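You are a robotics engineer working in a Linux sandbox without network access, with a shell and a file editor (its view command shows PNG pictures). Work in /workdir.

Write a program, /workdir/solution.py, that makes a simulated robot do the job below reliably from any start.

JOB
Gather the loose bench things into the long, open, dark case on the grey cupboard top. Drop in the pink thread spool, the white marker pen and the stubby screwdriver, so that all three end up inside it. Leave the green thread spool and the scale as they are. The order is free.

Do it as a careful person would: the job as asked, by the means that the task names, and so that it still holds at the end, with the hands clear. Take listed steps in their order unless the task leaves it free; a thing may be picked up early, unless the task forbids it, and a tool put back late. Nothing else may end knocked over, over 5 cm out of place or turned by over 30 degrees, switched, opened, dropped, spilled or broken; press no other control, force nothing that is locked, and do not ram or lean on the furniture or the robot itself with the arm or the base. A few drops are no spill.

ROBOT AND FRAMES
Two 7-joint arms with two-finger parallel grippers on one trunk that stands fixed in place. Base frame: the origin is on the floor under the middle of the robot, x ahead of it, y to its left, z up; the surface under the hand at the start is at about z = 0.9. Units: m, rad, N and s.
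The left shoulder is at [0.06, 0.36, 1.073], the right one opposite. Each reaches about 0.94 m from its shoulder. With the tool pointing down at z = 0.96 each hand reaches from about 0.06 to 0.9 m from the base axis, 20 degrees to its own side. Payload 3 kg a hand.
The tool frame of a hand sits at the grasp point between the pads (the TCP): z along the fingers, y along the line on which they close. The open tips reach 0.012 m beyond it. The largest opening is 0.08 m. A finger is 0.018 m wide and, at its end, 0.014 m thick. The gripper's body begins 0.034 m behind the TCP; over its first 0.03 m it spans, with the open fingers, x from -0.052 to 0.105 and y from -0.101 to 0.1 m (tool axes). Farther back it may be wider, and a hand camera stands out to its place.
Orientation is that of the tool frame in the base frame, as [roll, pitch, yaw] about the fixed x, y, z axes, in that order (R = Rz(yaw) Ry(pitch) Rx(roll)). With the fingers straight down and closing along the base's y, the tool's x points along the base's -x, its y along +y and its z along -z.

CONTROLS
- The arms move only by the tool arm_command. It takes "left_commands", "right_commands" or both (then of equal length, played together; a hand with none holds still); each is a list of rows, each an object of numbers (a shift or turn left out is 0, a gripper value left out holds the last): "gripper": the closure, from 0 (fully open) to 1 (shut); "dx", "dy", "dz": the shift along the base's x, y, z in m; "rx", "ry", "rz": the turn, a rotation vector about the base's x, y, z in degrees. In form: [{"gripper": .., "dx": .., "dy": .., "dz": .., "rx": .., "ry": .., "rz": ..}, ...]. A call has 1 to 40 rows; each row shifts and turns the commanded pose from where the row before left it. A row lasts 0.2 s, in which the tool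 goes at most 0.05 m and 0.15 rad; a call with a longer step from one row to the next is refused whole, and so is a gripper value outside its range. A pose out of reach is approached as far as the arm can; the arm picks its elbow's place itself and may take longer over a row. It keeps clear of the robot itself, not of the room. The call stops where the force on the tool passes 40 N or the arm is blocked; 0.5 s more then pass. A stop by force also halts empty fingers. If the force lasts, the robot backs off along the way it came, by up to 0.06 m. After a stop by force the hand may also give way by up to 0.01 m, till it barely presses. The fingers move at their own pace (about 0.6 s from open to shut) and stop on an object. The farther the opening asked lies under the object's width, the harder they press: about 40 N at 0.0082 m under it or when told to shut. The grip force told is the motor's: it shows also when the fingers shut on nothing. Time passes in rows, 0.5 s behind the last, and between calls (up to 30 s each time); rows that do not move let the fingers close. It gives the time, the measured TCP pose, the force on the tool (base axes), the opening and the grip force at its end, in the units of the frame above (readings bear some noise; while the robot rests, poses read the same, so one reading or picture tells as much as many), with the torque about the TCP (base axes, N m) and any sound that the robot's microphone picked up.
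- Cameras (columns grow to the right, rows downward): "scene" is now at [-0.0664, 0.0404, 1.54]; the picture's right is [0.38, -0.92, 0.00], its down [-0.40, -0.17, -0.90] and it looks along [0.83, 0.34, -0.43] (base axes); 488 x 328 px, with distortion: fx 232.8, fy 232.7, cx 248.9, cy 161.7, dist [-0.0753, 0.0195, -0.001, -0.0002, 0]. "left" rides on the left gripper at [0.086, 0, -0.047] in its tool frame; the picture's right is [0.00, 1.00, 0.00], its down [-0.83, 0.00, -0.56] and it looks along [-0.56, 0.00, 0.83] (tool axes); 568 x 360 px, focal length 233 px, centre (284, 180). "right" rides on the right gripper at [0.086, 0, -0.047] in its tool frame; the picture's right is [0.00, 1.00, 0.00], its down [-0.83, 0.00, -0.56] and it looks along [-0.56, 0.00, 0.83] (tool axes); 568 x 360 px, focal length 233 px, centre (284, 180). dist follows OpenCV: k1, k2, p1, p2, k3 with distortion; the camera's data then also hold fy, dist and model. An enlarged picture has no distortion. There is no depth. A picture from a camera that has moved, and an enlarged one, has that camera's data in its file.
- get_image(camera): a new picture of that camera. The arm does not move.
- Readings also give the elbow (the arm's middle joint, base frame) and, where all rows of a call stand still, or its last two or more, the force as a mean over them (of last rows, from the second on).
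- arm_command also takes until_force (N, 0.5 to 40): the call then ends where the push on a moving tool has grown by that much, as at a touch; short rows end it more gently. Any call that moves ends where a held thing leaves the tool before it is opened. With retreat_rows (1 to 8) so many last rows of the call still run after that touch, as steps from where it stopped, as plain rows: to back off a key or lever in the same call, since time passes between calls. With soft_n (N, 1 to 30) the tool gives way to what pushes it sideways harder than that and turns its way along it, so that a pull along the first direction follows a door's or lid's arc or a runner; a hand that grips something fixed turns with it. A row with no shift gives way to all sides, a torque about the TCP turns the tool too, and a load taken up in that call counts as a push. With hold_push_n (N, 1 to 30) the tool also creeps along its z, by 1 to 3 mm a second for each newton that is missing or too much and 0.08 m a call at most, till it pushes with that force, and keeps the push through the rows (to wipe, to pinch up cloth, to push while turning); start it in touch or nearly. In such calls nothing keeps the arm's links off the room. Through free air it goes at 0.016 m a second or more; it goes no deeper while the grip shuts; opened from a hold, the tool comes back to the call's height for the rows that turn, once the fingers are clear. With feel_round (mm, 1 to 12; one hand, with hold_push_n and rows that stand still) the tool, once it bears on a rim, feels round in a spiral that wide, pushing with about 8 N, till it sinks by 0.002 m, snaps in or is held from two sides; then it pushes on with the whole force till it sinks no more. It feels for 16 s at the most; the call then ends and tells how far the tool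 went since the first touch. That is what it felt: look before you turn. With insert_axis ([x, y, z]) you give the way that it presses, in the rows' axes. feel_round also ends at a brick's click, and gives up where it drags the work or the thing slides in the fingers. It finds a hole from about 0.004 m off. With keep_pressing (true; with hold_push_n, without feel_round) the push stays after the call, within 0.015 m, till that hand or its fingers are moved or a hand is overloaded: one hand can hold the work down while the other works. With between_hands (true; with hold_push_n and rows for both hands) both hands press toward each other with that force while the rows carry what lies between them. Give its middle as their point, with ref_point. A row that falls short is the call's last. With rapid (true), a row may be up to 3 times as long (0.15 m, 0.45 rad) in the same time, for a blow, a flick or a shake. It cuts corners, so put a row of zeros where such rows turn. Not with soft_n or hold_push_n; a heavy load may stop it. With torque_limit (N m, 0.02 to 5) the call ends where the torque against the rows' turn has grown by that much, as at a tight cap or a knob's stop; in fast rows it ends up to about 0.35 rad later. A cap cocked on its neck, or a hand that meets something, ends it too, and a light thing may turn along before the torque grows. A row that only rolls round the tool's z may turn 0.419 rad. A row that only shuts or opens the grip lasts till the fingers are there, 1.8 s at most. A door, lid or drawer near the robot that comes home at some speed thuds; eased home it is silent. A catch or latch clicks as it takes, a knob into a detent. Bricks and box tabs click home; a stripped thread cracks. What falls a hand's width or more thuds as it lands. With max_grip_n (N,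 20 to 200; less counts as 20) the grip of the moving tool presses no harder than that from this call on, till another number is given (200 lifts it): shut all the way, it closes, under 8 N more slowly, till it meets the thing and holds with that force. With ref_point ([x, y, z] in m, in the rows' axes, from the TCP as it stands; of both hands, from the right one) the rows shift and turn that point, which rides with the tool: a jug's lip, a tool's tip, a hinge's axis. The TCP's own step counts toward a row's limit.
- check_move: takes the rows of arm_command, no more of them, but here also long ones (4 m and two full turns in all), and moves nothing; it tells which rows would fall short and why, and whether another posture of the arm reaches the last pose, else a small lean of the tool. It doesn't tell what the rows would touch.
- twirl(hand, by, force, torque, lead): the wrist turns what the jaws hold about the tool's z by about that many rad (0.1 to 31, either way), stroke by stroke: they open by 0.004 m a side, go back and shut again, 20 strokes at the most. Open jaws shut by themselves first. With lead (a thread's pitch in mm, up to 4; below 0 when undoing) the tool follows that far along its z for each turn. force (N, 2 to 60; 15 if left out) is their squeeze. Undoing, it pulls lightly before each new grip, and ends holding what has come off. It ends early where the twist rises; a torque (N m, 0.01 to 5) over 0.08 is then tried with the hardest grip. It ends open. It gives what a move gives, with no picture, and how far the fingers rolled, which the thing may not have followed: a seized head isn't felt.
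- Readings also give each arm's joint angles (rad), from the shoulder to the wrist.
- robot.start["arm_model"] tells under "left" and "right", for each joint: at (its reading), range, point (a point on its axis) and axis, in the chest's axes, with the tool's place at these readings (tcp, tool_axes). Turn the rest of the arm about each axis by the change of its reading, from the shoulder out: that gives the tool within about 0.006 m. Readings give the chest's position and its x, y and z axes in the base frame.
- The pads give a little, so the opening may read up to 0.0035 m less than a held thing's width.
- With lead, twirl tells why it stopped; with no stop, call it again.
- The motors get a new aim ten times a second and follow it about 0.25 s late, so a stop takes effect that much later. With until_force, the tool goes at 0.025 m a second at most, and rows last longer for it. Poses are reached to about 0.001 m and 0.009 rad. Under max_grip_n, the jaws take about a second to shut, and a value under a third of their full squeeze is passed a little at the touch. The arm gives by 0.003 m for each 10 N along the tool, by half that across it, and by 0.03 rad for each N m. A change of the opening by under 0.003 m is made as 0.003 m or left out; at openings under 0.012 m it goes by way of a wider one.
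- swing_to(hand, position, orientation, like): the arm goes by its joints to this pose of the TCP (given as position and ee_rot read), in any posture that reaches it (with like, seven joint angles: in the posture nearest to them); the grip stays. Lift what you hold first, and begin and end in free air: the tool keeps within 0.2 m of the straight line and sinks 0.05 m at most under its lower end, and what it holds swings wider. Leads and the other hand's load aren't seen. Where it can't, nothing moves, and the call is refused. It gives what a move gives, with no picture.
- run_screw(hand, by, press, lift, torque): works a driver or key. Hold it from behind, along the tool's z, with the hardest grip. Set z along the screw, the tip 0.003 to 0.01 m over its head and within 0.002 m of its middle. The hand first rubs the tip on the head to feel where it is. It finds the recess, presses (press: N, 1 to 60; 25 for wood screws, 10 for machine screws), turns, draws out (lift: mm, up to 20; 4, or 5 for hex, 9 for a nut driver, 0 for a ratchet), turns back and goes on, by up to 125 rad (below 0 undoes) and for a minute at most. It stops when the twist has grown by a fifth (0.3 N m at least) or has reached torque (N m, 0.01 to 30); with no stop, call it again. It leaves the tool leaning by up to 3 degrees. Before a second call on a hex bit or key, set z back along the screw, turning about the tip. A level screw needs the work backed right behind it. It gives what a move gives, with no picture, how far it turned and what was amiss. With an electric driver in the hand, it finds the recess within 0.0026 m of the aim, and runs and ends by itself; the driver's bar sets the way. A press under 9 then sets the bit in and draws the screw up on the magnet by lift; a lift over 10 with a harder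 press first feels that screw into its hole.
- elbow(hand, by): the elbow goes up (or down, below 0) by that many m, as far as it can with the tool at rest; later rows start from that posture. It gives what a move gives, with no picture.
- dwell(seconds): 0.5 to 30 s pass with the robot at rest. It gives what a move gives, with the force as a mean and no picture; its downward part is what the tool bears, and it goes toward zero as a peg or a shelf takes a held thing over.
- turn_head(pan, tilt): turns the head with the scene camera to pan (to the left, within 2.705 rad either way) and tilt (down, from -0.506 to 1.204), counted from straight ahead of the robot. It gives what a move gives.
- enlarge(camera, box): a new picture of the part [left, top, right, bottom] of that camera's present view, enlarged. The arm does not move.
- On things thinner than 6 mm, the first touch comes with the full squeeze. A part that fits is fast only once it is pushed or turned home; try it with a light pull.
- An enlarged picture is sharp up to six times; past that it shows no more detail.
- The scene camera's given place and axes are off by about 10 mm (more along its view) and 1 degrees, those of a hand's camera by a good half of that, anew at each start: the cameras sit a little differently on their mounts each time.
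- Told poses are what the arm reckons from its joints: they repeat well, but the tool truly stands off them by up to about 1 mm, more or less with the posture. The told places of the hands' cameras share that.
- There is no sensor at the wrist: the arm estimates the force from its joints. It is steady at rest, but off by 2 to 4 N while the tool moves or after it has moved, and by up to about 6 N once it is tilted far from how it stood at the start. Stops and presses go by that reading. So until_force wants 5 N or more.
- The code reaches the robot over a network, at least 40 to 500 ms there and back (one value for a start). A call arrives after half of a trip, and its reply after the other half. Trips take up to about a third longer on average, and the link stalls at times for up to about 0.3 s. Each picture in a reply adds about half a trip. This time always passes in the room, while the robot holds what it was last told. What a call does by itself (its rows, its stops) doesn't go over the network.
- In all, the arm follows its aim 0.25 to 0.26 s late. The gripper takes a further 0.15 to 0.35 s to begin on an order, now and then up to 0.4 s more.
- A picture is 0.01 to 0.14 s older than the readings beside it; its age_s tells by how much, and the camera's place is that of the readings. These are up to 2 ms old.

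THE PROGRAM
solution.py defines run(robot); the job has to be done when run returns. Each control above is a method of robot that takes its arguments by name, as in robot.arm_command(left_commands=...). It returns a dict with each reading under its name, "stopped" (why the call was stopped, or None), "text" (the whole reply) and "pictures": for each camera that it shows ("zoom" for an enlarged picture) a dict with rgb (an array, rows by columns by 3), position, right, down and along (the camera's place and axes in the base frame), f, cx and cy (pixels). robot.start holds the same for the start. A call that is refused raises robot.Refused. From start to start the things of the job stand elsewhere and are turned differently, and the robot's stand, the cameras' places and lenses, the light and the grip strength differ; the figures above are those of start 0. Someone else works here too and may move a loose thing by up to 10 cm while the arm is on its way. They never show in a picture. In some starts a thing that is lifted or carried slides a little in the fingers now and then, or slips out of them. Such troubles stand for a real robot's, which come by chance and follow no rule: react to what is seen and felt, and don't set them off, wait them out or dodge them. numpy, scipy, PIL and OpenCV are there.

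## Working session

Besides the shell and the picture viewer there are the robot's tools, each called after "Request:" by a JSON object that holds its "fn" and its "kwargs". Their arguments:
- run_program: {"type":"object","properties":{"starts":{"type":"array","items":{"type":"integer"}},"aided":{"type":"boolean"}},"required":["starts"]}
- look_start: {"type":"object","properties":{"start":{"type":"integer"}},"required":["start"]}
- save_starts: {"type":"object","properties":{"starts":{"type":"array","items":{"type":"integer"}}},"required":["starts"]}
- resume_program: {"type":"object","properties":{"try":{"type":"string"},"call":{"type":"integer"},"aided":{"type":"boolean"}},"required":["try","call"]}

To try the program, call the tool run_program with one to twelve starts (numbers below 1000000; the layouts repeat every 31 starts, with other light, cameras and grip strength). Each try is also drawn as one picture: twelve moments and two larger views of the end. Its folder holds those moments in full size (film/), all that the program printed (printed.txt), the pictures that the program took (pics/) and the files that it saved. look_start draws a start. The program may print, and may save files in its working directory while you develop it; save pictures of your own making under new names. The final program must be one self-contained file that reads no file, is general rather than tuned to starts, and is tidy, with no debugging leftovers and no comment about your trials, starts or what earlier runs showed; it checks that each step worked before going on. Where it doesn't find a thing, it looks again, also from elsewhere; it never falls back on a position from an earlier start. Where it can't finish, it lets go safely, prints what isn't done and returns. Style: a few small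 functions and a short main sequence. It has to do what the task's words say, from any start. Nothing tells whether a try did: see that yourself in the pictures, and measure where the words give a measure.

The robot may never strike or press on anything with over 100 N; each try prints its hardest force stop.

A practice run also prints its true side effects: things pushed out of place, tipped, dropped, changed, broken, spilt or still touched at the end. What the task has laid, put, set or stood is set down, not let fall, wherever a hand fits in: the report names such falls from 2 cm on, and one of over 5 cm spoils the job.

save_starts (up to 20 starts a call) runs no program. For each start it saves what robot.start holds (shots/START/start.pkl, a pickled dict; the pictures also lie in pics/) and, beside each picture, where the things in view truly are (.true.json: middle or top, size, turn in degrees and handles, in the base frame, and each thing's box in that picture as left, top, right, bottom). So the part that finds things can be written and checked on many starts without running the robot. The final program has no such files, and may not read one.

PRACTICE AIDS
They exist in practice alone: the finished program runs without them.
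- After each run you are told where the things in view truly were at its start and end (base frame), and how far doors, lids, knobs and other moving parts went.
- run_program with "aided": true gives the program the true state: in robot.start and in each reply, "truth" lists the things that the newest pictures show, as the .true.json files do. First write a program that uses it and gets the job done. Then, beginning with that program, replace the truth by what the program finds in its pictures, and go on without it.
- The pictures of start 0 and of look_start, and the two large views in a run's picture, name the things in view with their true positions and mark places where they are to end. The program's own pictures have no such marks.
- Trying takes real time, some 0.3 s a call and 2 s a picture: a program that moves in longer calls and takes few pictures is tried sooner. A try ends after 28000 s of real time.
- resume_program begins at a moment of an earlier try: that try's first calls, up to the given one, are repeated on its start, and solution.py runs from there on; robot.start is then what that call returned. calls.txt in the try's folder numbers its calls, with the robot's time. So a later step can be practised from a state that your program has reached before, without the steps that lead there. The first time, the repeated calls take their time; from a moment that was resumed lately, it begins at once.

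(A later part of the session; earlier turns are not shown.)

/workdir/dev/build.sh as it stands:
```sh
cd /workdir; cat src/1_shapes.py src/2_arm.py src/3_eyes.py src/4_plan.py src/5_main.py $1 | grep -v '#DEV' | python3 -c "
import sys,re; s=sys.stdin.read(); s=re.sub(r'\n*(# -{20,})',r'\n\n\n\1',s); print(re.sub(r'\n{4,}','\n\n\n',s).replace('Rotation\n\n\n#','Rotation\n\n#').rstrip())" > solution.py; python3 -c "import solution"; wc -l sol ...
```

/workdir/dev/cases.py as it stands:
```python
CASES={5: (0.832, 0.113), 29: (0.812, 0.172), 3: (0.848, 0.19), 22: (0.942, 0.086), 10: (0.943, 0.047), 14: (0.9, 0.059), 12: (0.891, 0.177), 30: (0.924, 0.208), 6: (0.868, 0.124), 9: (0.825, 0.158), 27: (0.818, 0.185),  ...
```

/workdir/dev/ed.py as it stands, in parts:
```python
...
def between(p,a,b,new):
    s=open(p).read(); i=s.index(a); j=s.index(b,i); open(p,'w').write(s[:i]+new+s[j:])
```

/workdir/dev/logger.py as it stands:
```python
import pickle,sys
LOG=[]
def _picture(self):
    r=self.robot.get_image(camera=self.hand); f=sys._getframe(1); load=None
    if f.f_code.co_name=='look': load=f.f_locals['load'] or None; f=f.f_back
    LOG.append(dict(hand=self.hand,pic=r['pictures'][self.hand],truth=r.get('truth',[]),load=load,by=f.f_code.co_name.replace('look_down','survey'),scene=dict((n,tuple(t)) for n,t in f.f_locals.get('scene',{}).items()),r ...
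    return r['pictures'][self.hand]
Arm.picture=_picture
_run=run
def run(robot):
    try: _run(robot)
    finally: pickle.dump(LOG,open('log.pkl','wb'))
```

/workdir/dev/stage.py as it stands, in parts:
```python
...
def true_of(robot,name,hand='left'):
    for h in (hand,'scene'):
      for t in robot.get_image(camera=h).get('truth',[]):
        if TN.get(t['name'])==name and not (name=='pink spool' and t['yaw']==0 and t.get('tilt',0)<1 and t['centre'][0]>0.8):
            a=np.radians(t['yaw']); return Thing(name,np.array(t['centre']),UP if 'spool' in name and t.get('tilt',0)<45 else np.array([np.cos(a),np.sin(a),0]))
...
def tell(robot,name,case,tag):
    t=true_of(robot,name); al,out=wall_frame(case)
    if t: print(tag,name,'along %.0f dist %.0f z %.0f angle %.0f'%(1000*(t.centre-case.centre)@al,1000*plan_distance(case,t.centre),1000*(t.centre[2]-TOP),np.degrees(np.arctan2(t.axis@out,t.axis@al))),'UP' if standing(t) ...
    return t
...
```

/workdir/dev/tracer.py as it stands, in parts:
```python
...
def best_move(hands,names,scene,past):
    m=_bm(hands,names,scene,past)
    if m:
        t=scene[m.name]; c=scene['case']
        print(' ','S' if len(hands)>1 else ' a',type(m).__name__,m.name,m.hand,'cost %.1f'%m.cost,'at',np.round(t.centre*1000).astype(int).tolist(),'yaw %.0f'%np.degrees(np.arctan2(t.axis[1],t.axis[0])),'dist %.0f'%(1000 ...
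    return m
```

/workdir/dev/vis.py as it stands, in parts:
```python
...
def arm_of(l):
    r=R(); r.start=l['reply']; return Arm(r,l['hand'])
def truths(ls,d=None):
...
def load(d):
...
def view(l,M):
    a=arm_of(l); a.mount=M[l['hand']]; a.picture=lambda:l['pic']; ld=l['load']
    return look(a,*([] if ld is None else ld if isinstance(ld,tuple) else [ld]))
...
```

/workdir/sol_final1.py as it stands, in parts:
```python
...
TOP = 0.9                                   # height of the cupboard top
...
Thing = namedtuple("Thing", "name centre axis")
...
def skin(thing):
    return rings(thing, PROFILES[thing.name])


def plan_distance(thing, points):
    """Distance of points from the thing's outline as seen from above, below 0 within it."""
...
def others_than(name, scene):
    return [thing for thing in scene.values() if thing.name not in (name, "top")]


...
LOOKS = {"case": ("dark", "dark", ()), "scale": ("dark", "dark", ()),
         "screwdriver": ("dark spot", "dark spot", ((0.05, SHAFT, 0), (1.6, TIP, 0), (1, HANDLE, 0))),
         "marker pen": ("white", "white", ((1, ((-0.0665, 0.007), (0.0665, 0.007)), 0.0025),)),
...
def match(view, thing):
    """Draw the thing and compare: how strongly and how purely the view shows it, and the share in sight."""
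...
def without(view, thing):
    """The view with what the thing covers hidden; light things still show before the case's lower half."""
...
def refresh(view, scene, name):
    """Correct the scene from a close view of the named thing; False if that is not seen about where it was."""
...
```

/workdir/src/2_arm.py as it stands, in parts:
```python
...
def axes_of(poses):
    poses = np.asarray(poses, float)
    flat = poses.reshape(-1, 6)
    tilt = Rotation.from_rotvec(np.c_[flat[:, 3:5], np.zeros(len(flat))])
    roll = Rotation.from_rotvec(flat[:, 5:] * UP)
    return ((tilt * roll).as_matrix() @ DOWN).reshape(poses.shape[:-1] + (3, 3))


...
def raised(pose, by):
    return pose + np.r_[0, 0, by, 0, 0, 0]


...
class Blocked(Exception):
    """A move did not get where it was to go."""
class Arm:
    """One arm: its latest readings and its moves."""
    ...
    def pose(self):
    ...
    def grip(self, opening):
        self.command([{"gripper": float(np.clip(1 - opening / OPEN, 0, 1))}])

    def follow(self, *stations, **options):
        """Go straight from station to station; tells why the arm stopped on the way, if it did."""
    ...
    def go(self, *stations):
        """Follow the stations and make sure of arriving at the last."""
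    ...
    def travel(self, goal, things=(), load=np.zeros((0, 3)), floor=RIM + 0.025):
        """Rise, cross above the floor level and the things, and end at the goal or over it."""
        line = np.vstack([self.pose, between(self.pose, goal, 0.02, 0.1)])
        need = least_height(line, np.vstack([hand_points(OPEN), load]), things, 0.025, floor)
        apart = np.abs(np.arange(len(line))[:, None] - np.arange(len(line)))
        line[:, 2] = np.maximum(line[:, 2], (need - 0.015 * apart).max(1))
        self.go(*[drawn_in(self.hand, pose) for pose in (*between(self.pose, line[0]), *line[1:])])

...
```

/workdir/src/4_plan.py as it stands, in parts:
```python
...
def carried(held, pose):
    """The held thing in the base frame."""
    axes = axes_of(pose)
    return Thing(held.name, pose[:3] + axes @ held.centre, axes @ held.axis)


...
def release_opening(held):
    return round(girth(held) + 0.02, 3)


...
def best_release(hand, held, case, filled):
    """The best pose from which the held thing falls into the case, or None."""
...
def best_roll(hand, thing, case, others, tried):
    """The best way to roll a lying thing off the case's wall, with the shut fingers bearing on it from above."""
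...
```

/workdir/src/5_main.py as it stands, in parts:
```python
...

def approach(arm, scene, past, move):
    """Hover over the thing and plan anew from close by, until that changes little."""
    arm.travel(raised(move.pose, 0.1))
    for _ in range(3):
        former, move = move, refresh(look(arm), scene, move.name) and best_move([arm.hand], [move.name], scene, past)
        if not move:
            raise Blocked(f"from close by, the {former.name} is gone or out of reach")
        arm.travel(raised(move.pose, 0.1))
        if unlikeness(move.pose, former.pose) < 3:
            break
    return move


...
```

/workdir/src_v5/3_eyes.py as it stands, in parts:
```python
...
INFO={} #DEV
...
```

```bash
cd /workdir/dev; python3 - <<'E'
from vis import *
L=pickle.load(open('/workdir/runs/024_start5/log.pkl','rb')); ims=[]
for i,l in enumerate(L):
    a=arm_of(l)
    if l['by']=='pick_up' and a.pose[2]<0.93 or l['by']=='drop_in':
        T=truths([l]); t=T.get('marker pen'); ax=axes_of(a.pose)
        print(i,l['by'],a.pose*100,a.width, None if t is None else (t.centre-a.pose[:3])@ax*1000); ims.append(l['pic']['rgb'][...,::-1])
while len(ims)%2: ims.append(ims[0]*0)
cv2.imwrite('a.png',np.vstack([np.hstack(ims[k:k+2]) for k in range(0,len(ims),2)]))
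E
grep -l "left the tool" ../runs/0*/printed.txt | wc -l; grep -h "left the tool" ../runs/0*/printed.txt | sed 's/.*in row \([0-9]*\).*/\1/' | sort -n | uniq -c | tr '\n' ';'
```

```text
25 pick_up [ 75.8  -9.9  91.5  10.3  -0.4 153.6] 0.0519 [-20.2  -3.6   8.6]
31 pick_up [ 75.3 -12.2  91.5 -10.3   0.5 153.4] 0.0519 [-36.4  -3.3   2.9]
43 pick_up [  74.4  -13.8   91.6   34.2   -3.8 -167.6] 0.0517 [33.5  3.4 20.7]
44 drop_in [  82.5    1.8  105.6   14.5  -46.5 -131.3] 0.0158 [29.8  1.3 28.9]
23
     10 4;     11 5;      5 6;      2 7;      3 8;      1 9;      2 10;      1 13;      2 15;      1 17;      1 25;
```

View /workdir/dev/a.png

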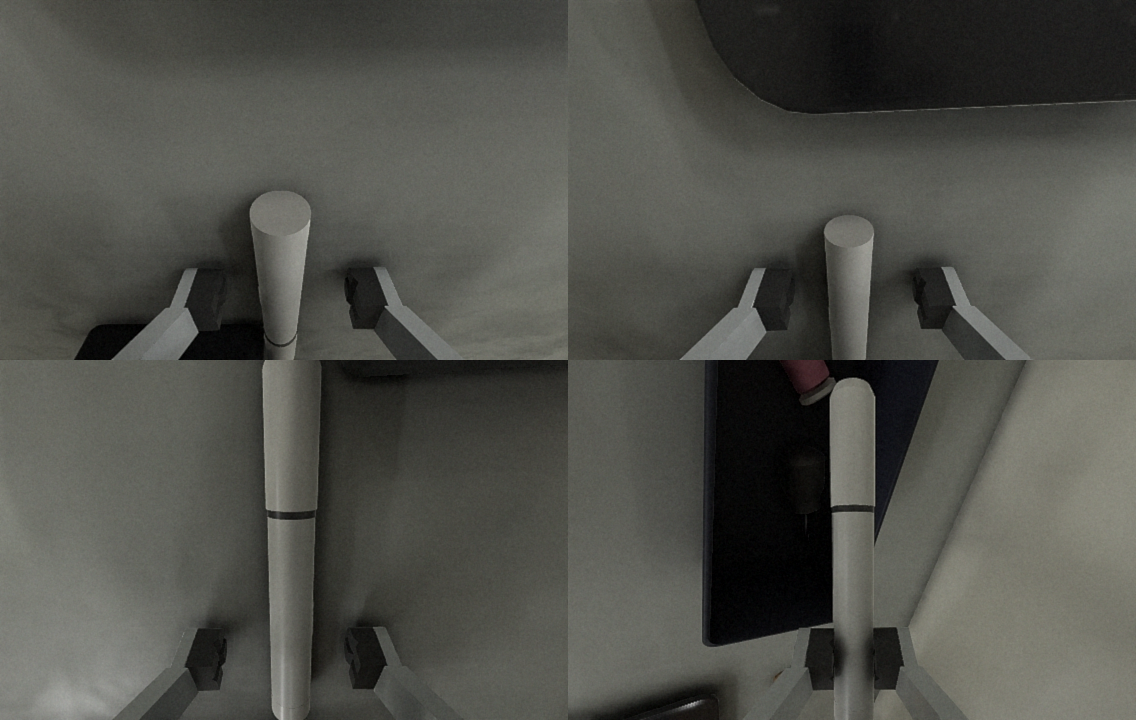

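```bash
cd /workdir; cat > dev/dropper.py <<'E'
_drop_in=drop_in; DONE=set()
def drop_in(arm,held,scene,past):
    release=held.name not in DONE and best_release(arm.hand,held,scene['case'],past.filled)
    if not release: return _drop_in(arm,held,scene,past)
    DONE.add(held.name); d=np.random.default_rng(int(abs(arm.pose[:3].sum())*1e6)).uniform(0.02,0.045)
    p=next(p for p in between(arm.pose,raised(release.pose,0.02),0.004,0.05) if plan_distance(scene['case'],carried(held,p).centre)<d)
    arm.travel(p,others_than(held.name,scene),skin(held),TOP+0.05); arm.grip(release_opening(held)); raise Blocked('PRACTICE DROP')
E
sed -i "s/        print(' ','S' if/        if len(hands)>1 or type(m).__name__!='Grasp' or m.cost>9: print(' ','S' if/; s/'tilt %.0f'%np.degrees(np.hypot(\*m.pose\[3:5\])),'roll %.0f'%np.degrees(m.pose\[5\])/'t%.0f'%np.degrees(np.hypot(*m.pose[3:5]))/; s/,m.name,m.hand,'cost %.1f'%m.cost,'at',/,m.name[:3],m.hand[0],'%.0f'%m.cost,/" dev/tracer.py; cat dev/tracer.py; sh dev/build.sh "dev/tracer.py dev/dropper.py dev/logger.py"
```

```text
_bm=best_move
def best_move(hands,names,scene,past):
    m=_bm(hands,names,scene,past)
    if m:
        t=scene[m.name]; c=scene['case']
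        if len(hands)>1 or type(m).__name__!='Grasp' or m.cost>9: print(' ','S' if len(hands)>1 else ' a',type(m).__name__,m.name[:3],m.hand[0],'%.0f'%m.cost,np.round(t.centre*1000).astype(int).tolist(),'yaw %.0f'%np.degrees(np.arctan2(t.axis[1],t.axis[0])),'dist %.0f'%(1000*plan_distance(c,t.centre)),'t%.0f'%np.degrees(np.hypot(*m.pose[3:5])))
    return m
1167 solution.py
```

Request:
{"fn": "run_program", "kwargs": {"starts": [31,32,33,34,35,36,37,38], "aided": true}}

```text
start 31: the program ran to its end; ended at 748 s after 214 calls; force stops 0; side effects: none; picture: runs/025_start31/film.png
truly, at the start (base frame, m): thread spool middle [0.608, 0.0, 0.921], turned -39.0 degrees; black case of eyelet boxes middle [0.942, 0.127, 0.943], turned 123.0 degrees; marker pen middle [0.684, 0.297, 0.909], turned 140.0 degrees; stubby screwdriver middle [0.769, 0.044, 0.916], turned 72.0 degrees; kitchen scale tare button middle [0.634, -0.285, 0.919], slid to -0.0 (shut 0.0, open 0.002); kitchen scale middle [0.72, -0.23, 0.909], turned -90.0 degrees
truly, at the end (base frame, m): thread spool middle [0.899, 0.136, 0.918], turned 33.0 degrees; black case of eyelet boxes middle [0.944, 0.128, 0.943], turned 123.0 degrees; marker pen middle [0.923, 0.146, 0.914], turned 124.0 degrees; stubby screwdriver middle [0.943, 0.186, 0.913], turned -49.0 degrees
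truly, parts that move: kitchen scale tare button slides from 0 (shut) to 2 (open) mm: -0 at the start, -0 to -0 on the way, -0 at the end; packing cupboard door turns from 0 (shut) to 108 (open) degrees: 0 at the start, 0 to 0 on the way, 0 at the end
  S Grasp mar l 3 [681, 298, 909] yaw 139 dist 128 t0
Looking again: PRACTICE DROP.
  S Grasp pin l 3 [609, 2, 922] yaw 0 dist 295 t0
Looking again: PRACTICE DROP.
  S Grasp pin l 3 [634, 14, 914] yaw 147 dist 266 t0
  S Grasp mar l 5 [775, 251, 909] yaw 131 dist 38 t12
  S Grasp scr l 5 [773, 49, 912] yaw 66 dist 133 t0
Looking again: the screwdriver is not where it was.
  S Grasp scr l 5 [701, 34, 918] yaw 80 dist 201 t0
Looking again: PRACTICE DROP.
  S Grasp scr l 5 [849, 92, 912] yaw 27 dist 46 t13
All three things are in the case.

start 32: the program ran to its end; ended at 1729 s after 460 calls; force stops 1, the hardest at 40 N; side effects: none; picture: runs/025_start32/film.png
truly, at the start (base frame, m): thread spool middle [0.696, 0.02, 0.921], turned -121.0 degrees; black case of eyelet boxes middle [0.965, 0.132, 0.943], turned 79.0 degrees; marker pen middle [0.544, 0.25, 0.909], turned -171.0 degrees; stubby screwdriver middle [0.772, 0.209, 0.916], turned -73.0 degrees; kitchen scale tare button middle [0.584, -0.285, 0.919], slid to -0.0 (shut 0.0, open 0.002); kitchen scale middle [0.67, -0.23, 0.909], turned -90.0 degrees
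truly, at the end (base frame, m): thread spool middle [0.968, 0.155, 0.925], turned -49.0 degrees; black case of eyelet boxes middle [0.971, 0.134, 0.943], turned 78.0 degrees; marker pen middle [0.936, 0.078, 0.914], turned 78.0 degrees; stubby screwdriver middle [0.997, 0.222, 0.92], turned 113.0 degrees
truly, parts that move: kitchen scale tare button slides from 0 (shut) to 2 (open) mm: -0 at the start, -0 to -0 on the way, -0 at the end
  S Grasp mar l 5 [547, 249, 909] yaw 10 dist 386 t0
Looking again: PRACTICE DROP.
  S Grasp scr l 6 [775, 211, 918] yaw -76 dist 155 t0
Looking again: PRACTICE DROP.
  S Grasp pin l 5 [695, 20, 922] yaw 0 dist 192 t0
Looking again: the pink spool is not where it was.
  S Grasp pin l 5 [712, 67, 922] yaw 0 dist 185 t0
Looking again: PRACTICE DROP.
  S Nudge mar l 18 [870, 151, 909] yaw 61 dist 47 t45
Looking again: from close by, the marker pen is gone or out of reach.
  S Grasp pin l 6 [845, 182, 914] yaw 142 dist 77 t8
  S Nudge mar l 19 [870, 151, 909] yaw 62 dist 46 t26
   a Roll mar l 20 [873, 154, 909] yaw 64 dist 44 t26
   a Roll mar l 20 [873, 153, 909] yaw 63 dist 44 t26
  S Roll mar l 22 [864, 154, 909] yaw 61 dist 59 t45
   a Roll mar l 22 [861, 153, 909] yaw 62 dist 61 t39
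  S Nudge mar l 16 [866, 154, 909] yaw 62 dist 57 t26
   a Nudge mar l 16 [863, 153, 909] yaw 61 dist 59 t26
  S Roll mar l 21 [855, 130, 909] yaw 62 dist 63 t26
   a Roll mar l 21 [852, 127, 909] yaw 62 dist 65 t26
  S Nudge mar l -7 [843, 130, 909] yaw 62 dist 76 t32
   a Nudge mar l -7 [839, 128, 909] yaw 61 dist 79 t32
  S Grasp mar l 6 [771, 169, 909] yaw 63 dist 151 t6
  S Roll scr l 20 [912, 179, 918] yaw 70 dist 15 t33
   a Roll scr l 20 [899, 176, 912] yaw 94 dist 27 t26
  S Roll scr l 22 [882, 143, 912] yaw -103 dist 40 t26
   a Roll scr l 22 [880, 140, 912] yaw -92 dist 41 t26
  S Roll scr l 21 [861, 145, 918] yaw -106 dist 61 t15
   a Nudge scr l 1 [858, 144, 912] yaw -107 dist 63 t20
   a Nudge scr l 1 [859, 142, 912] yaw -100 dist 62 t26
  S Nudge scr l 15 [854, 148, 918] yaw -162 dist 68 t15
   a Grasp scr l 11 [850, 149, 918] yaw -166 dist 72 t36
   a Nudge scr l 15 [854, 147, 918] yaw -162 dist 68 t15
   a Grasp scr l 11 [850, 149, 918] yaw -165 dist 72 t36
All three things are in the case.

start 33: the program ran to its end; ended at 655 s after 194 calls; force stops 0; side effects: none; picture: runs/025_start33/film.png
truly, at the start (base frame, m): thread spool middle [0.584, -0.175, 0.921], turned -13.0 degrees; black case of eyelet boxes middle [0.915, 0.119, 0.943], turned 127.0 degrees; marker pen middle [0.697, 0.073, 0.909], turned -154.0 degrees; stubby screwdriver middle [0.656, 0.197, 0.916], turned 92.0 degrees; kitchen scale middle [0.72, -0.33, 0.909], turned -90.0 degrees; kitchen scale tare button middle [0.634, -0.385, 0.919], slid to -0.0 (shut 0.0, open 0.002); thread spool middle [0.91, -0.097, 0.921], turned 0.0 degrees
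truly, at the end (base frame, m): thread spool middle [0.887, 0.171, 0.918], turned -170.0 degrees; black case of eyelet boxes middle [0.915, 0.119, 0.943], turned 127.0 degrees; marker pen middle [0.924, 0.127, 0.913], turned 108.0 degrees; stubby screwdriver middle [0.853, 0.156, 0.918], turned -55.0 degrees
truly, parts that move: kitchen scale tare button slides from 0 (shut) to 2 (open) mm: -0 at the start, -0 to -0 on the way, -0 at the end; packing cupboard door turns from 0 (shut) to 108 (open) degrees: 0 at the start, 0 to 0 on the way, 0 at the end
  S Grasp mar l 3 [699, 70, 909] yaw 27 dist 151 t0
Looking again: PRACTICE DROP.
  S Grasp scr l 3 [662, 196, 912] yaw 89 dist 103 t0
Looking again: PRACTICE DROP.
  S Grasp scr l 3 [671, 122, 918] yaw -142 dist 141 t12
  S Grasp pin l 5 [586, -179, 922] yaw 0 dist 390 t0
Looking again: PRACTICE DROP.
  S Grasp pin l 12 [801, 151, 914] yaw 40 dist 19 t36
   a Roll pin l 23 [792, 148, 914] yaw 133 dist 28 t15
   a Roll pin l 24 [796, 153, 914] yaw 148 dist 22 t15
  S Nudge mar l -3 [792, 107, 909] yaw 153 dist 54 t45
   a Grasp mar l 13 [783, 110, 909] yaw 154 dist 59 t28
   a Grasp mar l 14 [786, 111, 909] yaw 153 dist 56 t36
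  S Grasp pin l 11 [792, 151, 914] yaw 141 dist 27 t45
   a Grasp pin l 11 [787, 152, 914] yaw 143 dist 31 t45
All three things are in the case.

start 34: the program ran to its end; ended at 626 s after 204 calls; force stops 0; side effects: none; picture: runs/025_start34/film.png
truly, at the start (base frame, m): thread spool middle [0.518, 0.194, 0.921], turned -158.0 degrees; black case of eyelet boxes middle [0.848, 0.19, 0.943], turned 87.0 degrees; marker pen middle [0.663, 0.172, 0.909], turned -163.0 degrees; stubby screwdriver middle [0.535, 0.307, 0.916], turned 157.0 degrees; kitchen scale middle [0.67, -0.23, 0.909], turned -90.0 degrees; kitchen scale tare button middle [0.584, -0.285, 0.919], slid to -0.0 (shut 0.0, open 0.002); thread spool middle [0.86, 0.002, 0.921], turned 0.0 degrees
truly, at the end (base frame, m): thread spool middle [0.875, 0.272, 0.918], turned -92.0 degrees; black case of eyelet boxes middle [0.848, 0.19, 0.943], turned 87.0 degrees; marker pen middle [0.87, 0.146, 0.913], turned -80.0 degrees; stubby screwdriver middle [0.818, 0.197, 0.918], turned -100.0 degrees
truly, parts that move: kitchen scale tare button slides from 0 (shut) to 2 (open) mm: -0 at the start, -0 to -0 on the way, -0 at the end
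  S Grasp mar l 3 [659, 170, 909] yaw 16 dist 134 t0
Looking again: PRACTICE DROP.
  S Grasp pin l 2 [514, 194, 922] yaw 0 dist 280 t0
Looking again: PRACTICE DROP.
  S Grasp pin l 2 [485, 224, 914] yaw 107 dist 310 t6
  S Grasp scr l 3 [532, 304, 918] yaw 169 dist 268 t0
Looking again: PRACTICE DROP.
  S Nudge mar l 1 [692, 213, 909] yaw 75 dist 104 t0
   a Nudge mar l 0 [694, 213, 909] yaw 75 dist 102 t0
  S Grasp mar l 3 [676, 161, 909] yaw 74 dist 117 t0
  S Nudge scr l 2 [728, 211, 912] yaw 72 dist 68 t39
   a Roll scr l 20 [748, 234, 912] yaw 60 dist 49 t15
   a Nudge scr l -1 [731, 211, 912] yaw 67 dist 65 t39
   a Roll scr l 20 [750, 232, 912] yaw 56 dist 47 t15
  S Grasp scr l 6 [693, 214, 912] yaw 86 dist 103 t11
All three things are in the case.

start 35: the program ran to its end; ended at 744 s after 197 calls; force stops 0; side effects: none; picture: runs/025_start35/film.png
truly, at the start (base frame, m): thread spool middle [0.867, -0.214, 0.921], turned -58.0 degrees; black case of eyelet boxes middle [0.98, 0.165, 0.943], turned -163.0 degrees; marker pen middle [0.634, 0.127, 0.909], turned -126.0 degrees; stubby screwdriver middle [0.716, -0.067, 0.916], turned -162.0 degrees; kitchen scale tare button middle [0.634, -0.385, 0.919], slid to -0.0 (shut 0.0, open 0.002); kitchen scale middle [0.72, -0.33, 0.909], turned -90.0 degrees
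truly, at the end (base frame, m): thread spool middle [0.873, 0.143, 0.918], turned -48.0 degrees; black case of eyelet boxes middle [0.98, 0.165, 0.943], turned -163.0 degrees; marker pen middle [0.94, 0.132, 0.914], turned -144.0 degrees; stubby screwdriver middle [0.92, -0.02, 0.917], turned -46.0 degrees
truly, parts that move: kitchen scale tare button slides from 0 (shut) to 2 (open) mm: -0 at the start, -0 to -0 on the way, -0 at the end; packing cupboard door turns from 0 (shut) to 108 (open) degrees: 0 at the start, 0 to 0 on the way, 0 at the end
  S Grasp mar l 4 [632, 126, 909] yaw 54 dist 188 t0
Looking again: PRACTICE DROP.
  S Grasp scr l 4 [715, -63, 918] yaw -162 dist 165 t8
Looking again: PRACTICE DROP.
  S Grasp mar l 6 [767, 149, 909] yaw 51 dist 50 t6
  S Grasp pin r 8 [861, -214, 922] yaw 0 dist 274 t16
Looking again: the right arm cannot bring the pink spool to the case.
  S Grasp pin l 4 [678, 48, 922] yaw 0 dist 166 t0
Looking again: PRACTICE DROP.
  S Grasp pin l 4 [769, 113, 922] yaw 0 dist 60 t8
Not done: not seen in the case: screwdriver.

start 36: the program ran to its end; ended at 1278 s after 300 calls; force stops 0; side effects: none; picture: runs/025_start36/film.png
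truly, at the start (base frame, m): thread spool middle [0.557, -0.021, 0.921], turned -143.0 degrees; black case of eyelet boxes middle [0.832, 0.113, 0.943], turned -93.0 degrees; marker pen middle [0.643, -0.078, 0.909], turned 92.0 degrees; stubby screwdriver middle [0.563, 0.182, 0.916], turned 129.0 degrees; kitchen scale tare button middle [0.584, -0.335, 0.919], slid to -0.0 (shut 0.0, open 0.002); kitchen scale middle [0.67, -0.28, 0.909], turned -90.0 degrees
truly, at the end (base frame, m): thread spool middle [0.835, 0.144, 0.918], turned 77.0 degrees; black case of eyelet boxes middle [0.833, 0.113, 0.943], turned -93.0 degrees; marker pen middle [0.815, 0.059, 0.912], turned 93.0 degrees; stubby screwdriver middle [0.863, 0.081, 0.918], turned -74.0 degrees
truly, parts that move: kitchen scale tare button slides from 0 (shut) to 2 (open) mm: -0 at the start, -0 to -0 on the way, -0 at the end; packing cupboard door turns from 0 (shut) to 108 (open) degrees: 0 at the start, 0 to 0 on the way, 0 at the end
  S Grasp mar l 3 [642, -78, 909] yaw 91 dist 127 t0
Looking again: the marker pen is not where it was.
  S Grasp pin l 2 [560, -18, 922] yaw 0 dist 213 t0
Looking again: PRACTICE DROP.
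  S Grasp mar r 4 [657, -92, 909] yaw 90 dist 112 t0
Looking again: the right arm fell short: stopped in row 4 (right hand): the held thing left the tool; the commanded pose is now the measured one.
  S Grasp mar l 4 [672, -97, 909] yaw 86 dist 97 t0
Looking again: the left arm fell short: stopped in row 6 (left hand): the held thing left the tool; the commanded pose is now the measured one.
  S Grasp scr l 3 [567, 181, 912] yaw 126 dist 217 t0
Looking again: PRACTICE DROP.
  S Grasp scr l 4 [633, 171, 918] yaw -103 dist 151 t21
  S Grasp mar r 5 [674, -94, 909] yaw 87 dist 95 t0
  S Grasp pin l 8 [735, 185, 914] yaw 153 dist 51 t28
Looking again: the left arm fell short: stopped in row 6 (left hand): the held thing left the tool; the commanded pose is now the measured one.
  S Grasp pin l 2 [623, 200, 914] yaw 43 dist 164 t0
All three things are in the case.

start 37: the program ran to its end; ended at 3058 s after 626 calls; force stops 0; side effects: none; picture: runs/025_start37/film.png
truly, at the start (base frame, m): thread spool middle [0.528, 0.1, 0.921], turned -39.0 degrees; black case of eyelet boxes middle [0.868, 0.124, 0.943], turned -135.0 degrees; marker pen middle [0.65, 0.142, 0.909], turned -63.0 degrees; stubby screwdriver middle [0.668, 0.32, 0.916], turned -110.0 degrees; kitchen scale tare button middle [0.584, -0.285, 0.919], slid to -0.0 (shut 0.0, open 0.002); kitchen scale middle [0.67, -0.23, 0.909], turned -90.0 degrees
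truly, at the end (base frame, m): thread spool middle [0.767, 0.045, 0.925], turned 68.0 degrees; black case of eyelet boxes middle [0.868, 0.123, 0.943], turned -135.0 degrees; marker pen middle [0.858, 0.103, 0.912], turned -121.0 degrees; stubby screwdriver middle [0.754, 0.11, 0.917], turned -131.0 degrees
truly, parts that move: kitchen scale tare button slides from 0 (shut) to 2 (open) mm: -0 at the start, -0 to -0 on the way, -0 at the end; packing cupboard door turns from 0 (shut) to 108 (open) degrees: 0 at the start, 0 to 0 on the way, 0 at the end
  S Grasp mar l 3 [646, 137, 909] yaw 114 dist 113 t6
Looking again: PRACTICE DROP.
  S Grasp pin l 2 [524, 99, 922] yaw 0 dist 174 t0
Looking again: PRACTICE DROP.
  S Grasp scr l 3 [672, 317, 918] yaw -105 dist 224 t0
Looking again: PRACTICE DROP.
  S Grasp mar l 3 [702, 234, 909] yaw 103 dist 144 t0
  S Grasp pin l 3 [664, 125, 914] yaw -4 dist 92 t0
  S Roll scr l 20 [753, 111, 912] yaw -137 dist 21 t26
Looking again: from close by, the screwdriver is gone or out of reach.
  S Roll scr l 23 [754, 112, 912] yaw -138 dist 20 t26
Looking again: from close by, the screwdriver is gone or out of reach.
  S Roll scr l 25 [755, 112, 912] yaw -137 dist 21 t15
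Looking again: from close by, the screwdriver is gone or out of reach.
  S Roll scr l 28 [754, 109, 918] yaw -133 dist 19 t26
Looking again: from close by, the screwdriver is gone or out of reach.
  S Roll scr l 31 [755, 111, 918] yaw -133 dist 21 t15
Looking again: from close by, the screwdriver is gone or out of reach.
  S Roll scr l 34 [754, 109, 918] yaw -134 dist 20 t26
Looking again: from close by, the screwdriver is gone or out of reach.
  S Roll scr l 36 [755, 109, 918] yaw -133 dist 19 t15
Looking again: from close by, the screwdriver is gone or out of reach.
  S Roll scr l 39 [754, 112, 912] yaw -138 dist 21 t26
Looking again: from close by, the screwdriver is gone or out of reach.
  S Roll scr l 42 [755, 110, 918] yaw -133 dist 20 t15
Looking again: from close by, the screwdriver is gone or out of reach.
  S Roll scr l 44 [754, 109, 918] yaw -134 dist 19 t26
Looking again: from close by, the screwdriver is gone or out of reach.
  S Roll scr l 46 [755, 113, 912] yaw -136 dist 21 t26
Looking again: from close by, the screwdriver is gone or out of reach.
  S Roll scr l 48 [755, 110, 918] yaw -132 dist 19 t15
Looking again: from close by, the screwdriver is gone or out of reach.
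  S Roll scr l 51 [754, 109, 918] yaw -133 dist 19 t15
Looking again: from close by, the screwdriver is gone or out of reach.
Not done: not seen in the case: screwdriver.

start 38: the program ran to its end; ended at 466 s after 124 calls; force stops 0; side effects: none; picture: runs/025_start38/film.png
truly, at the start (base frame, m): thread spool middle [0.907, -0.193, 0.921], turned 90.0 degrees; black case of eyelet boxes middle [0.893, -0.095, 0.943], turned 175.0 degrees; marker pen middle [0.595, -0.045, 0.909], turned -84.0 degrees; stubby screwdriver middle [0.712, 0.251, 0.916], turned 50.0 degrees; kitchen scale tare button middle [0.584, -0.335, 0.919], slid to -0.0 (shut 0.0, open 0.002); kitchen scale middle [0.67, -0.28, 0.909], turned -90.0 degrees
truly, at the end (base frame, m): thread spool middle [0.903, -0.209, 0.914], turned 72.0 degrees; black case of eyelet boxes middle [0.893, -0.096, 0.943], turned 175.0 degrees; marker pen middle [0.851, -0.074, 0.913], turned -2.0 degrees; stubby screwdriver middle [0.996, 0.024, 0.916], turned 125.0 degrees
truly, parts that move: kitchen scale tare button slides from 0 (shut) to 2 (open) mm: -0 at the start, -0 to -0 on the way, -0 at the end; packing cupboard door turns from 0 (shut) to 108 (open) degrees: 0 at the start, 0 to 0 on the way, 0 at the end
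  S Grasp mar r 3 [592, -48, 909] yaw 96 dist 149 t0
Looking again: PRACTICE DROP.
  S Grasp scr l 4 [714, 249, 912] yaw 49 dist 274 t0
Looking again: PRACTICE DROP.
  S Grasp mar r 3 [712, -1, 909] yaw 82 dist 35 t6
  S Grasp pin r 11 [904, -197, 922] yaw 0 dist 48 t40
   a Grasp pin r 17 [906, -194, 922] yaw 0 dist 45 t40
   a Grasp pin r 16 [905, -195, 922] yaw 0 dist 46 t40
Looking again: PRACTICE DROP.
Not done: not seen in the case: screwdriver, pink spool.
```

```bash
cd /workdir; ls runs/025_start32 | head; grep -n -i "force\|stop" runs/025_start32/calls.txt | head; cd dev; python3 - <<'E'
from vis import *
L=pickle.load(open('/workdir/runs/025_start32/log.pkl','rb')); last=None
for i,l in enumerate(L):
    T=truths([l]); 
    if 'case' in T and (last is None or np.linalg.norm(T['case'].centre-last)>0.0009): last=T['case'].centre; print(i,l['by'],l['reply']['time'],last*1000,[(k['by'],k['reply']['time'],arm_of(k).pose*100) for k in L[max(i-3,0):i]])
    if l['reply'].get('stopped'): print(i,l['by'],l['reply']['stopped'])
L,M=load('/workdir/runs/025_start37'); ims=[]
for l in [l for l in L if l['by']=='approach'][-4:-2]:
    v=view(l,M); S={n:Thing(*t) for n,t in l['scene'].items()}
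    ims.append(np.hstack([l['pic']['rgb'][...,::-1],cv2.resize(np.nan_to_num(without(v,S['case']).inks['dark spot'],nan=.3)[::-1,::-1][140:320,60:344,None].repeat(3,2)*255,None,fx=2,fy=2).astype('u1')]))
    print(refresh(v,S,'screwdriver'),[(round(s,2),t.centre*100) for s,t in INFO['screwdriver']][:2],match(without(v,S['case']),S['screwdriver']))
cv2.imwrite('a.png',np.vstack(ims))
E
```

```text
calls.txt
film
film.png
log.pkl
pics
printed.txt
solution.py
0 calibrate 3.5 [965. 132. 943.] []
13 survey 113.8 [966. 132. 943.] [('survey', 72.4, array([  89. ,   15.5,  114.9,  -11.7,  -48.5, -338. ])), ('approach', 95.2, array([  77. ,   23.7,  102.2,   -0.3,    0.3, -133.4])), ('pick_up', 99.8, array([  76.6,   23.4,   96.8,    0.6,   -0.4, -128.2]))]
68 survey 1154.5 [968. 132. 943.] [('survey', 1103.6, array([ 86.9, -25.8, 114.9,   6.7, -49.6, 327. ])), ('approach', 1131.9, array([ 89.7,  23.6, 102.6,  -8. , -44.2, -19.8])), ('approach', 1135.5, array([ 86.4,  15.6, 103. ,  -9.2, -44.8, -18.9]))]
117 survey 1714.2 [971. 134. 943.] [('pick_up', 1664.8, array([  87.2,   15.6,   97.2,    7.7,  -63. , -285.7])), ('drop_in', 1679.9, array([ 97.1,  19.6, 108.3, -45.6, -86.3, 104.7])), ('drop_in', 1691.6, array([  89. ,   15.3,  114.8,  -11.9,  -48.5, -338.3]))]
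False [(np.float64(0.38), array([75.2, 11.7, 91.8])), (np.float64(0.38), array([73.5,  9.1, 91.8]))] Match(strength=np.float32(2.4032214), likeness=np.float32(0.2348263), share=np.float32(0.28561917))
False [(np.float64(0.43), array([75. , 11. , 91.2])), (np.float64(0.37), array([73.3,  9.1, 91.8]))] Match(strength=np.float32(5.0207067), likeness=np.float32(0.47819784), share=np.float32(0.385862))
```

View /workdir/dev/a.png

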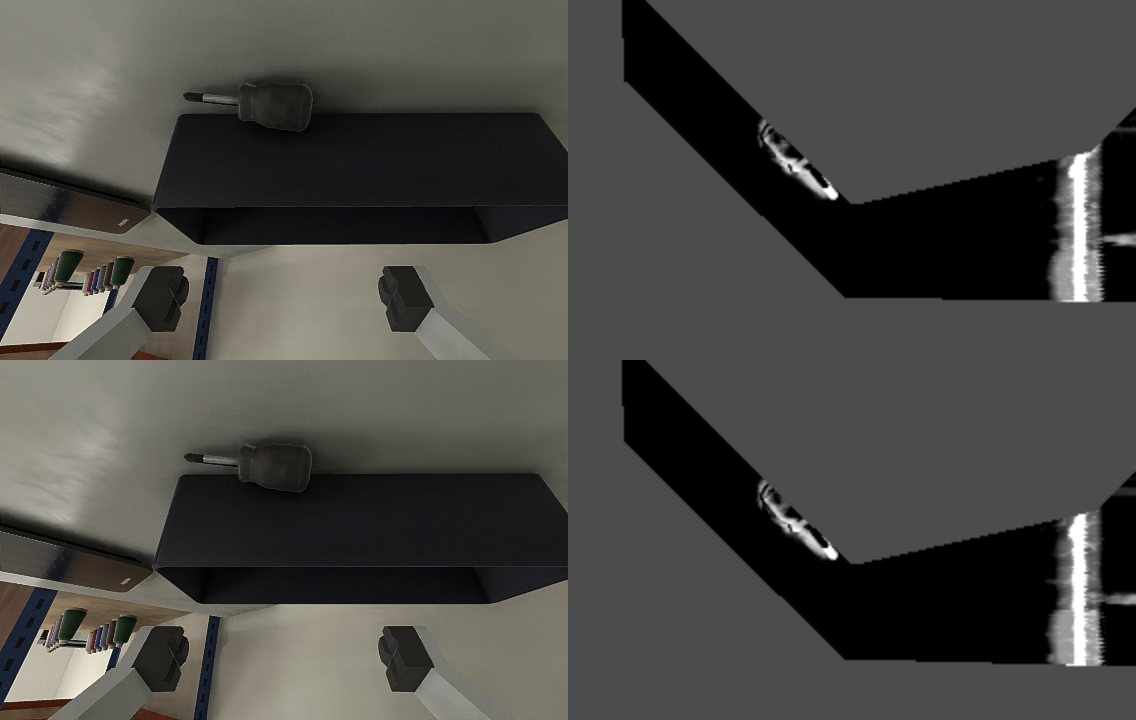

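```bash
cd /workdir; awk '($2>1125&&$2<1160)||($2>1660&&$2<1716)' runs/025_start32/calls.txt | tr '\n' ';'; ls runs/025_start32/film; cd dev; python3 - <<'E'
from vis import *
L=pickle.load(open('/workdir/runs/025_start32/log.pkl','rb'))
for i,l in enumerate(L):
    if i>110 or 64<i<70:
        r=l['reply']; h=l['hand']; print(i,l['by'],r['time'],arm_of(l).pose*100,r[h+'_wrist_force'],r[h+'_joint angles'],r[h+'_width'])
cv2.imwrite('a.png',np.vstack([np.hstack([L[k]['pic']['rgb'][...,::-1] for k in ks]) for ks in ((111,112),(113,114))]))
E
```

```text
255 1131.9 s arm_command;256 1132.0 s get_image;257 1135.5 s arm_command;258 1135.6 s get_image;259 1138.5 s arm_command;260 1140.1 s arm_command;261 1141.4 s arm_command;262 1143.5 s arm_command;263 1147.5 s arm_command;264 1149.7 s arm_command;265 1150.4 s arm_command;266 1153.0 s swing_to;267 1154.5 s arm_command;268 1154.5 s get_image;269 1154.8 s get_image;434 1662.7 s arm_command;435 1663.9 s arm_command;436 1664.8 s arm_command;437 1664.9 s get_image;438 1667.7 s arm_command;439 1668.9 s arm_command;440 1677.5 s arm_command;441 1679.9 s arm_command;442 1680.0 s get_image;443 1688.8 s arm_command;444 1691.6 s arm_command;445 1691.7 s get_image;446 1700.9 s arm_command;447 1703.7 s arm_command;448 1704.5 s arm_command;449 1705.2 s arm_command;450 1706.8 s arm_command;451 1708.0 s arm_command;452 1709.9 s arm_command;453 1713.0 s swing_to;454 1714.2 s arm_command;455 1714.2 s get_image;456 1714.5 s get_image;00_0s.png
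01_25s.png
02_78s.png
03_123s.png
04_218s.png
05_377s.png
06_481s.png
07_726s.png
08_926s.png
09_1163s.png
10_1626s.png
11_1729s.png
65 survey 1103.6 [ 86.9 -25.8 114.9   6.7 -49.6 327. ] [-0.2, 1.1, 2.4] [0.098, 0.599, 0.04, 1.182, -0.023, 0.862, -3.135] 0.0801
66 approach 1131.9 [ 89.7  23.6 102.6  -8.  -44.2 -19.8] [2.3, 0.9, -0.4] [0.099, 0.824, 0.072, 1.096, -0.049, 0.775, -0.033] 0.0799
67 approach 1135.5 [ 86.4  15.6 103.   -9.2 -44.8 -18.9] [1.6, 0.2, 1.4] [0.213, 0.738, 0.056, 1.234, -0.084, 0.714, 0.105] 0.0799
68 survey 1154.5 [ 48.   34.  135.9  -5.6 -19.1 -30.3] [2.7, -0.4, 1.1] [0.002, -0.463, 0.014, 1.845, 0.058, 1.567, -0.283] 0.0796
69 survey 1109.4 [ 48.  -34.  136.    5.4 -19.5  29.6] [1.0, 0.3, 0.0] [-0.016, -0.464, 0.028, 1.847, 0.065, 1.564, -0.281] 0.0801
111 approach 1637.7 [ 85.7  20.  102.6  -5.3 -25.5 -20.4] [-0.2, -1.2, 0.0] [0.134, 0.801, 0.106, 1.061, -0.087, 1.023, 0.03] 0.0801
112 approach 1645.8 [  87.3   15.6  103.1    7.8  -62.2 -285.7] [2.1, 0.2, 1.3] [0.037, 0.764, 0.33, 1.267, -0.742, 0.644, -2.155] 0.0801
113 approach 1654.9 [ 85.8  20.  102.5  -5.  -25.4 -19.8] [2.9, 0.1, 1.7] [0.147, 0.801, 0.087, 1.065, -0.075, 1.023, 0.03] 0.0801
114 pick_up 1664.8 [  87.2   15.6   97.2    7.7  -63.  -285.7] [2.2, -0.4, 1.9] [0.07, 0.824, 0.262, 1.3, -0.789, 0.539, -2.079] 0.0691
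115 drop_in 1679.9 [ 97.1  19.6 108.3 -45.6 -86.3 104.7] [1.6, 1.3, -1.5] [0.117, 1.073, 0.122, 0.737, 0.468, 0.443, 0.838] 0.031
116 drop_in 1691.6 [  89.    15.3  114.8  -11.9  -48.5 -338.3] [1.9, -0.2, -0.1] [0.044, 0.899, 0.466, 0.731, -0.419, 1.072, -3.019] 0.031
117 survey 1714.2 [ 48.   34.  136.   -5.7 -19.1 -29.9] [1.7, 0.0, 1.4] [0.031, -0.463, -0.005, 1.845, 0.049, 1.569, -0.271] 0.0801
118 survey 1109.4 [ 48.  -34.  136.    5.4 -19.5  29.6] [1.0, 0.3, 0.0] [-0.016, -0.464, 0.028, 1.847, 0.065, 1.564, -0.281] 0.0801
119 survey 1722.9 [  89.    15.9  114.8  -11.4  -48.3 -338.2] [1.8, 1.0, 1.6] [0.171, 0.855, 0.148, 0.752, -0.134, 1.045, -3.103] 0.0801
```

View /workdir/dev/a.png

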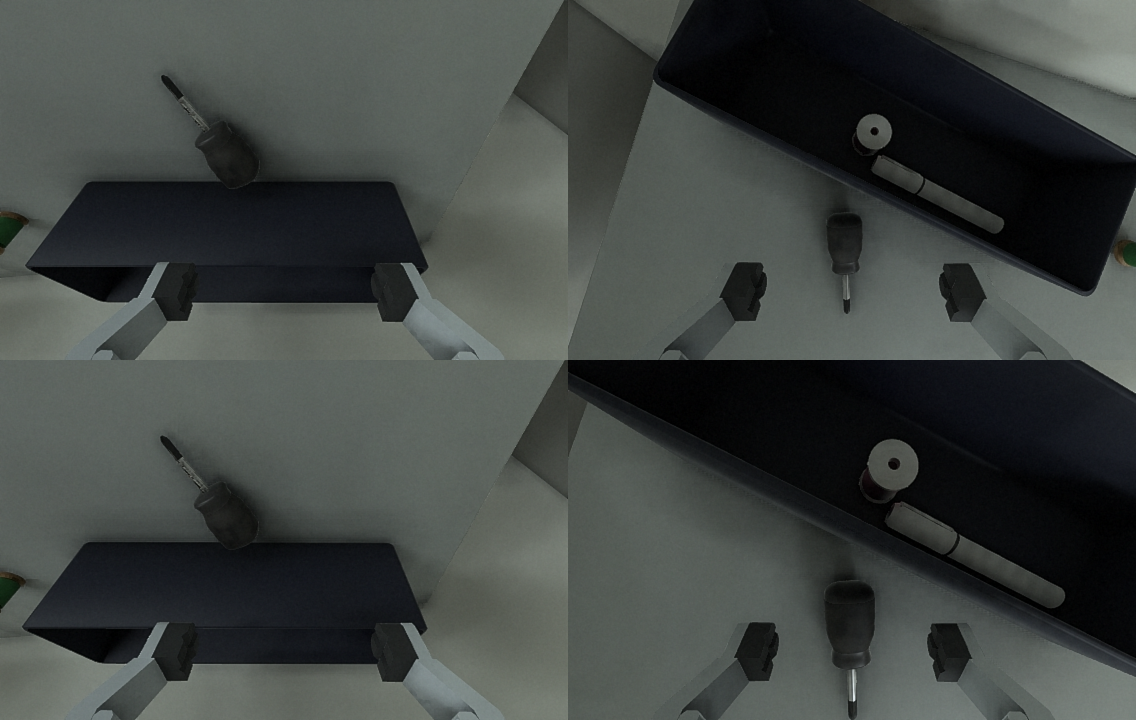

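```bash
cd /workdir/dev; python3 - <<'E'
from vis import *
d='/workdir/runs/025_start32'; L=pickle.load(open(d+'/log.pkl','rb'))
C=[l.split() for l in open(d+'/calls.txt')]; C=[(int(c[0]),float(c[1]),c[3]) for c in C if len(c)>3 and c[0].isdigit()]
for i,l in enumerate(L[:-1]):
    if l['by']=='approach' and L[i+1]['by']=='survey':
        t=l['reply']['time']; k=[j for j,c in enumerate(C) if c[1]>=t][0]+1; e=[j for j in range(k,len(C)) if C[j][2]=='swing_to'][0]
        print(i,C[k][0],arm_of(l).pose*100,[round(C[j][1]-C[j-1][1],1) for j in range(k+1,e+1)])
print([(c[0],round(c[1]-b[1],1)) for b,c in zip(C,C[1:]) if c[2]=='swing_to'])
E
```

```text
44 174 [  90.2   23.3  102.8  -15.7  -76.8 -334.3] [2.1, 4.7]
67 258 [ 86.4  15.6 103.   -9.2 -44.8 -18.9] [2.9, 1.6, 1.3, 2.1, 4.0, 2.2, 0.7, 2.6]
71 277 [  84.8   15.7  102.6  -15.1  -77.  -333.9] [3.1, 1.3, 1.2, 2.2, 2.5, 2.1, 4.4]
75 293 [ 89.6  23.6 102.6  -9.4 -44.4 -21. ] [2.9, 1.6, 1.2, 2.1, 2.1, 2.1, 2.7]
79 309 [ 84.5  13.2 103.2  -9.  -44.1 -21. ] [3.0, 1.7, 1.0, 2.2, 3.9, 2.2, 0.8, 2.4]
83 326 [  86.6   11.6  102.5    0.4  -55.8 -314.1] [3.4, 1.8, 1.1, 2.2, 4.1, 2.1, 3.9]
98 379 [  88.6   15.8  104.5  -11.5  -56.4 -334.9] [2.5, 1.8, 1.3, 2.1, 4.0, 2.0, 4.4]
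102 395 [ 87.3  17.  104.7  -9.7 -44.4 -20.7] [2.6, 1.4, 1.0, 2.1, 4.0, 1.9, 2.4]
107 413 [ 87.3  10.7 103.    0.4 -35.  -25.9] [2.3, 1.7, 1.2, 2.1, 3.1, 2.1, 2.5]
[(2, 1.2), (7, 1.9), (16, 4.5), (29, 2.9), (36, 4.5), (48, 2.6), (55, 4.6), (60, 4.6), (64, 4.5), (69, 4.4), (73, 4.3), (78, 4.5), (83, 4.6), (91, 2.5), (99, 4.5), (103, 4.5), (107, 4.5), (111, 4.3), (116, 4.3), (121, 4.6), (125, 4.6), (137, 2.8), (145, 4.5), (149, 4.6), (153, 4.6), (158, 4.4), (163, 4.3), (168, 4.6), (172, 4.6), (176, 4.7), (183, 4.5), (187, 4.5), (191, 4.5), (195, 4.4), (199, 4.3), (203, 4.6), (207, 4.6), (222, 4.3), (229, 4.6), (234, 4.6), (238, 4.5), (242, 4.3), (246, 4.4), (250, 4.6), (254, 4.6), (266, 2.6), (274, 4.5), (284, 4.4), (291, 4.6), (300, 2.7), (307, 4.5), (317, 2.4), (324, 4.5), (333, 3.9), (340, 4.5), (345, 4.5), (366, 3.1), (373, 4.5), (377, 4.6), (386, 4.4), (393, 4.6), (402, 2.4), (409, 4.6), (420, 2.5), (427, 4.6), (453, 3.1), (460, 4.6)]
```

```bash
cd /workdir; cat > dev/exp3.py <<'E'
def run(robot):
    arm=Arm(robot,'left'); case=true_of(robot,'case'); name='marker pen'; tell(robot,name,case,'before')
    for k in range(5):
        t=true_of(robot,name); m=best_roll('left',t,case,[case],[])
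        arm.grip(0.0); arm.travel(raised(m.pose,0.1)); arm.go(raised(m.pose,0.04)); print(arm.follow(m.pose,until_force=9),'tilt',np.degrees(np.hypot(*m.pose[3:5])),m.pose[5])
        p=arm.pose; sh=m.shift*(1,1,0,0,0,0)
        print(arm.follow(*(arm.pose+s*sh for s in np.linspace(-0.2,1,17).clip(0)),hold_push_n=5,insert_axis=[0,0,-1]),arm.reply['left_wrist_force'],np.round((arm.pose-p)[:3]*1000))
        if k==0: print(arm.reply['text'][:600])
        arm.go(raised(arm.pose,0.1)); tell(robot,name,case,'after')
E
sh dev/build.sh "dev/cases.py dev/stage.py dev/exp3.py"
```

```text
1208 solution.py
```

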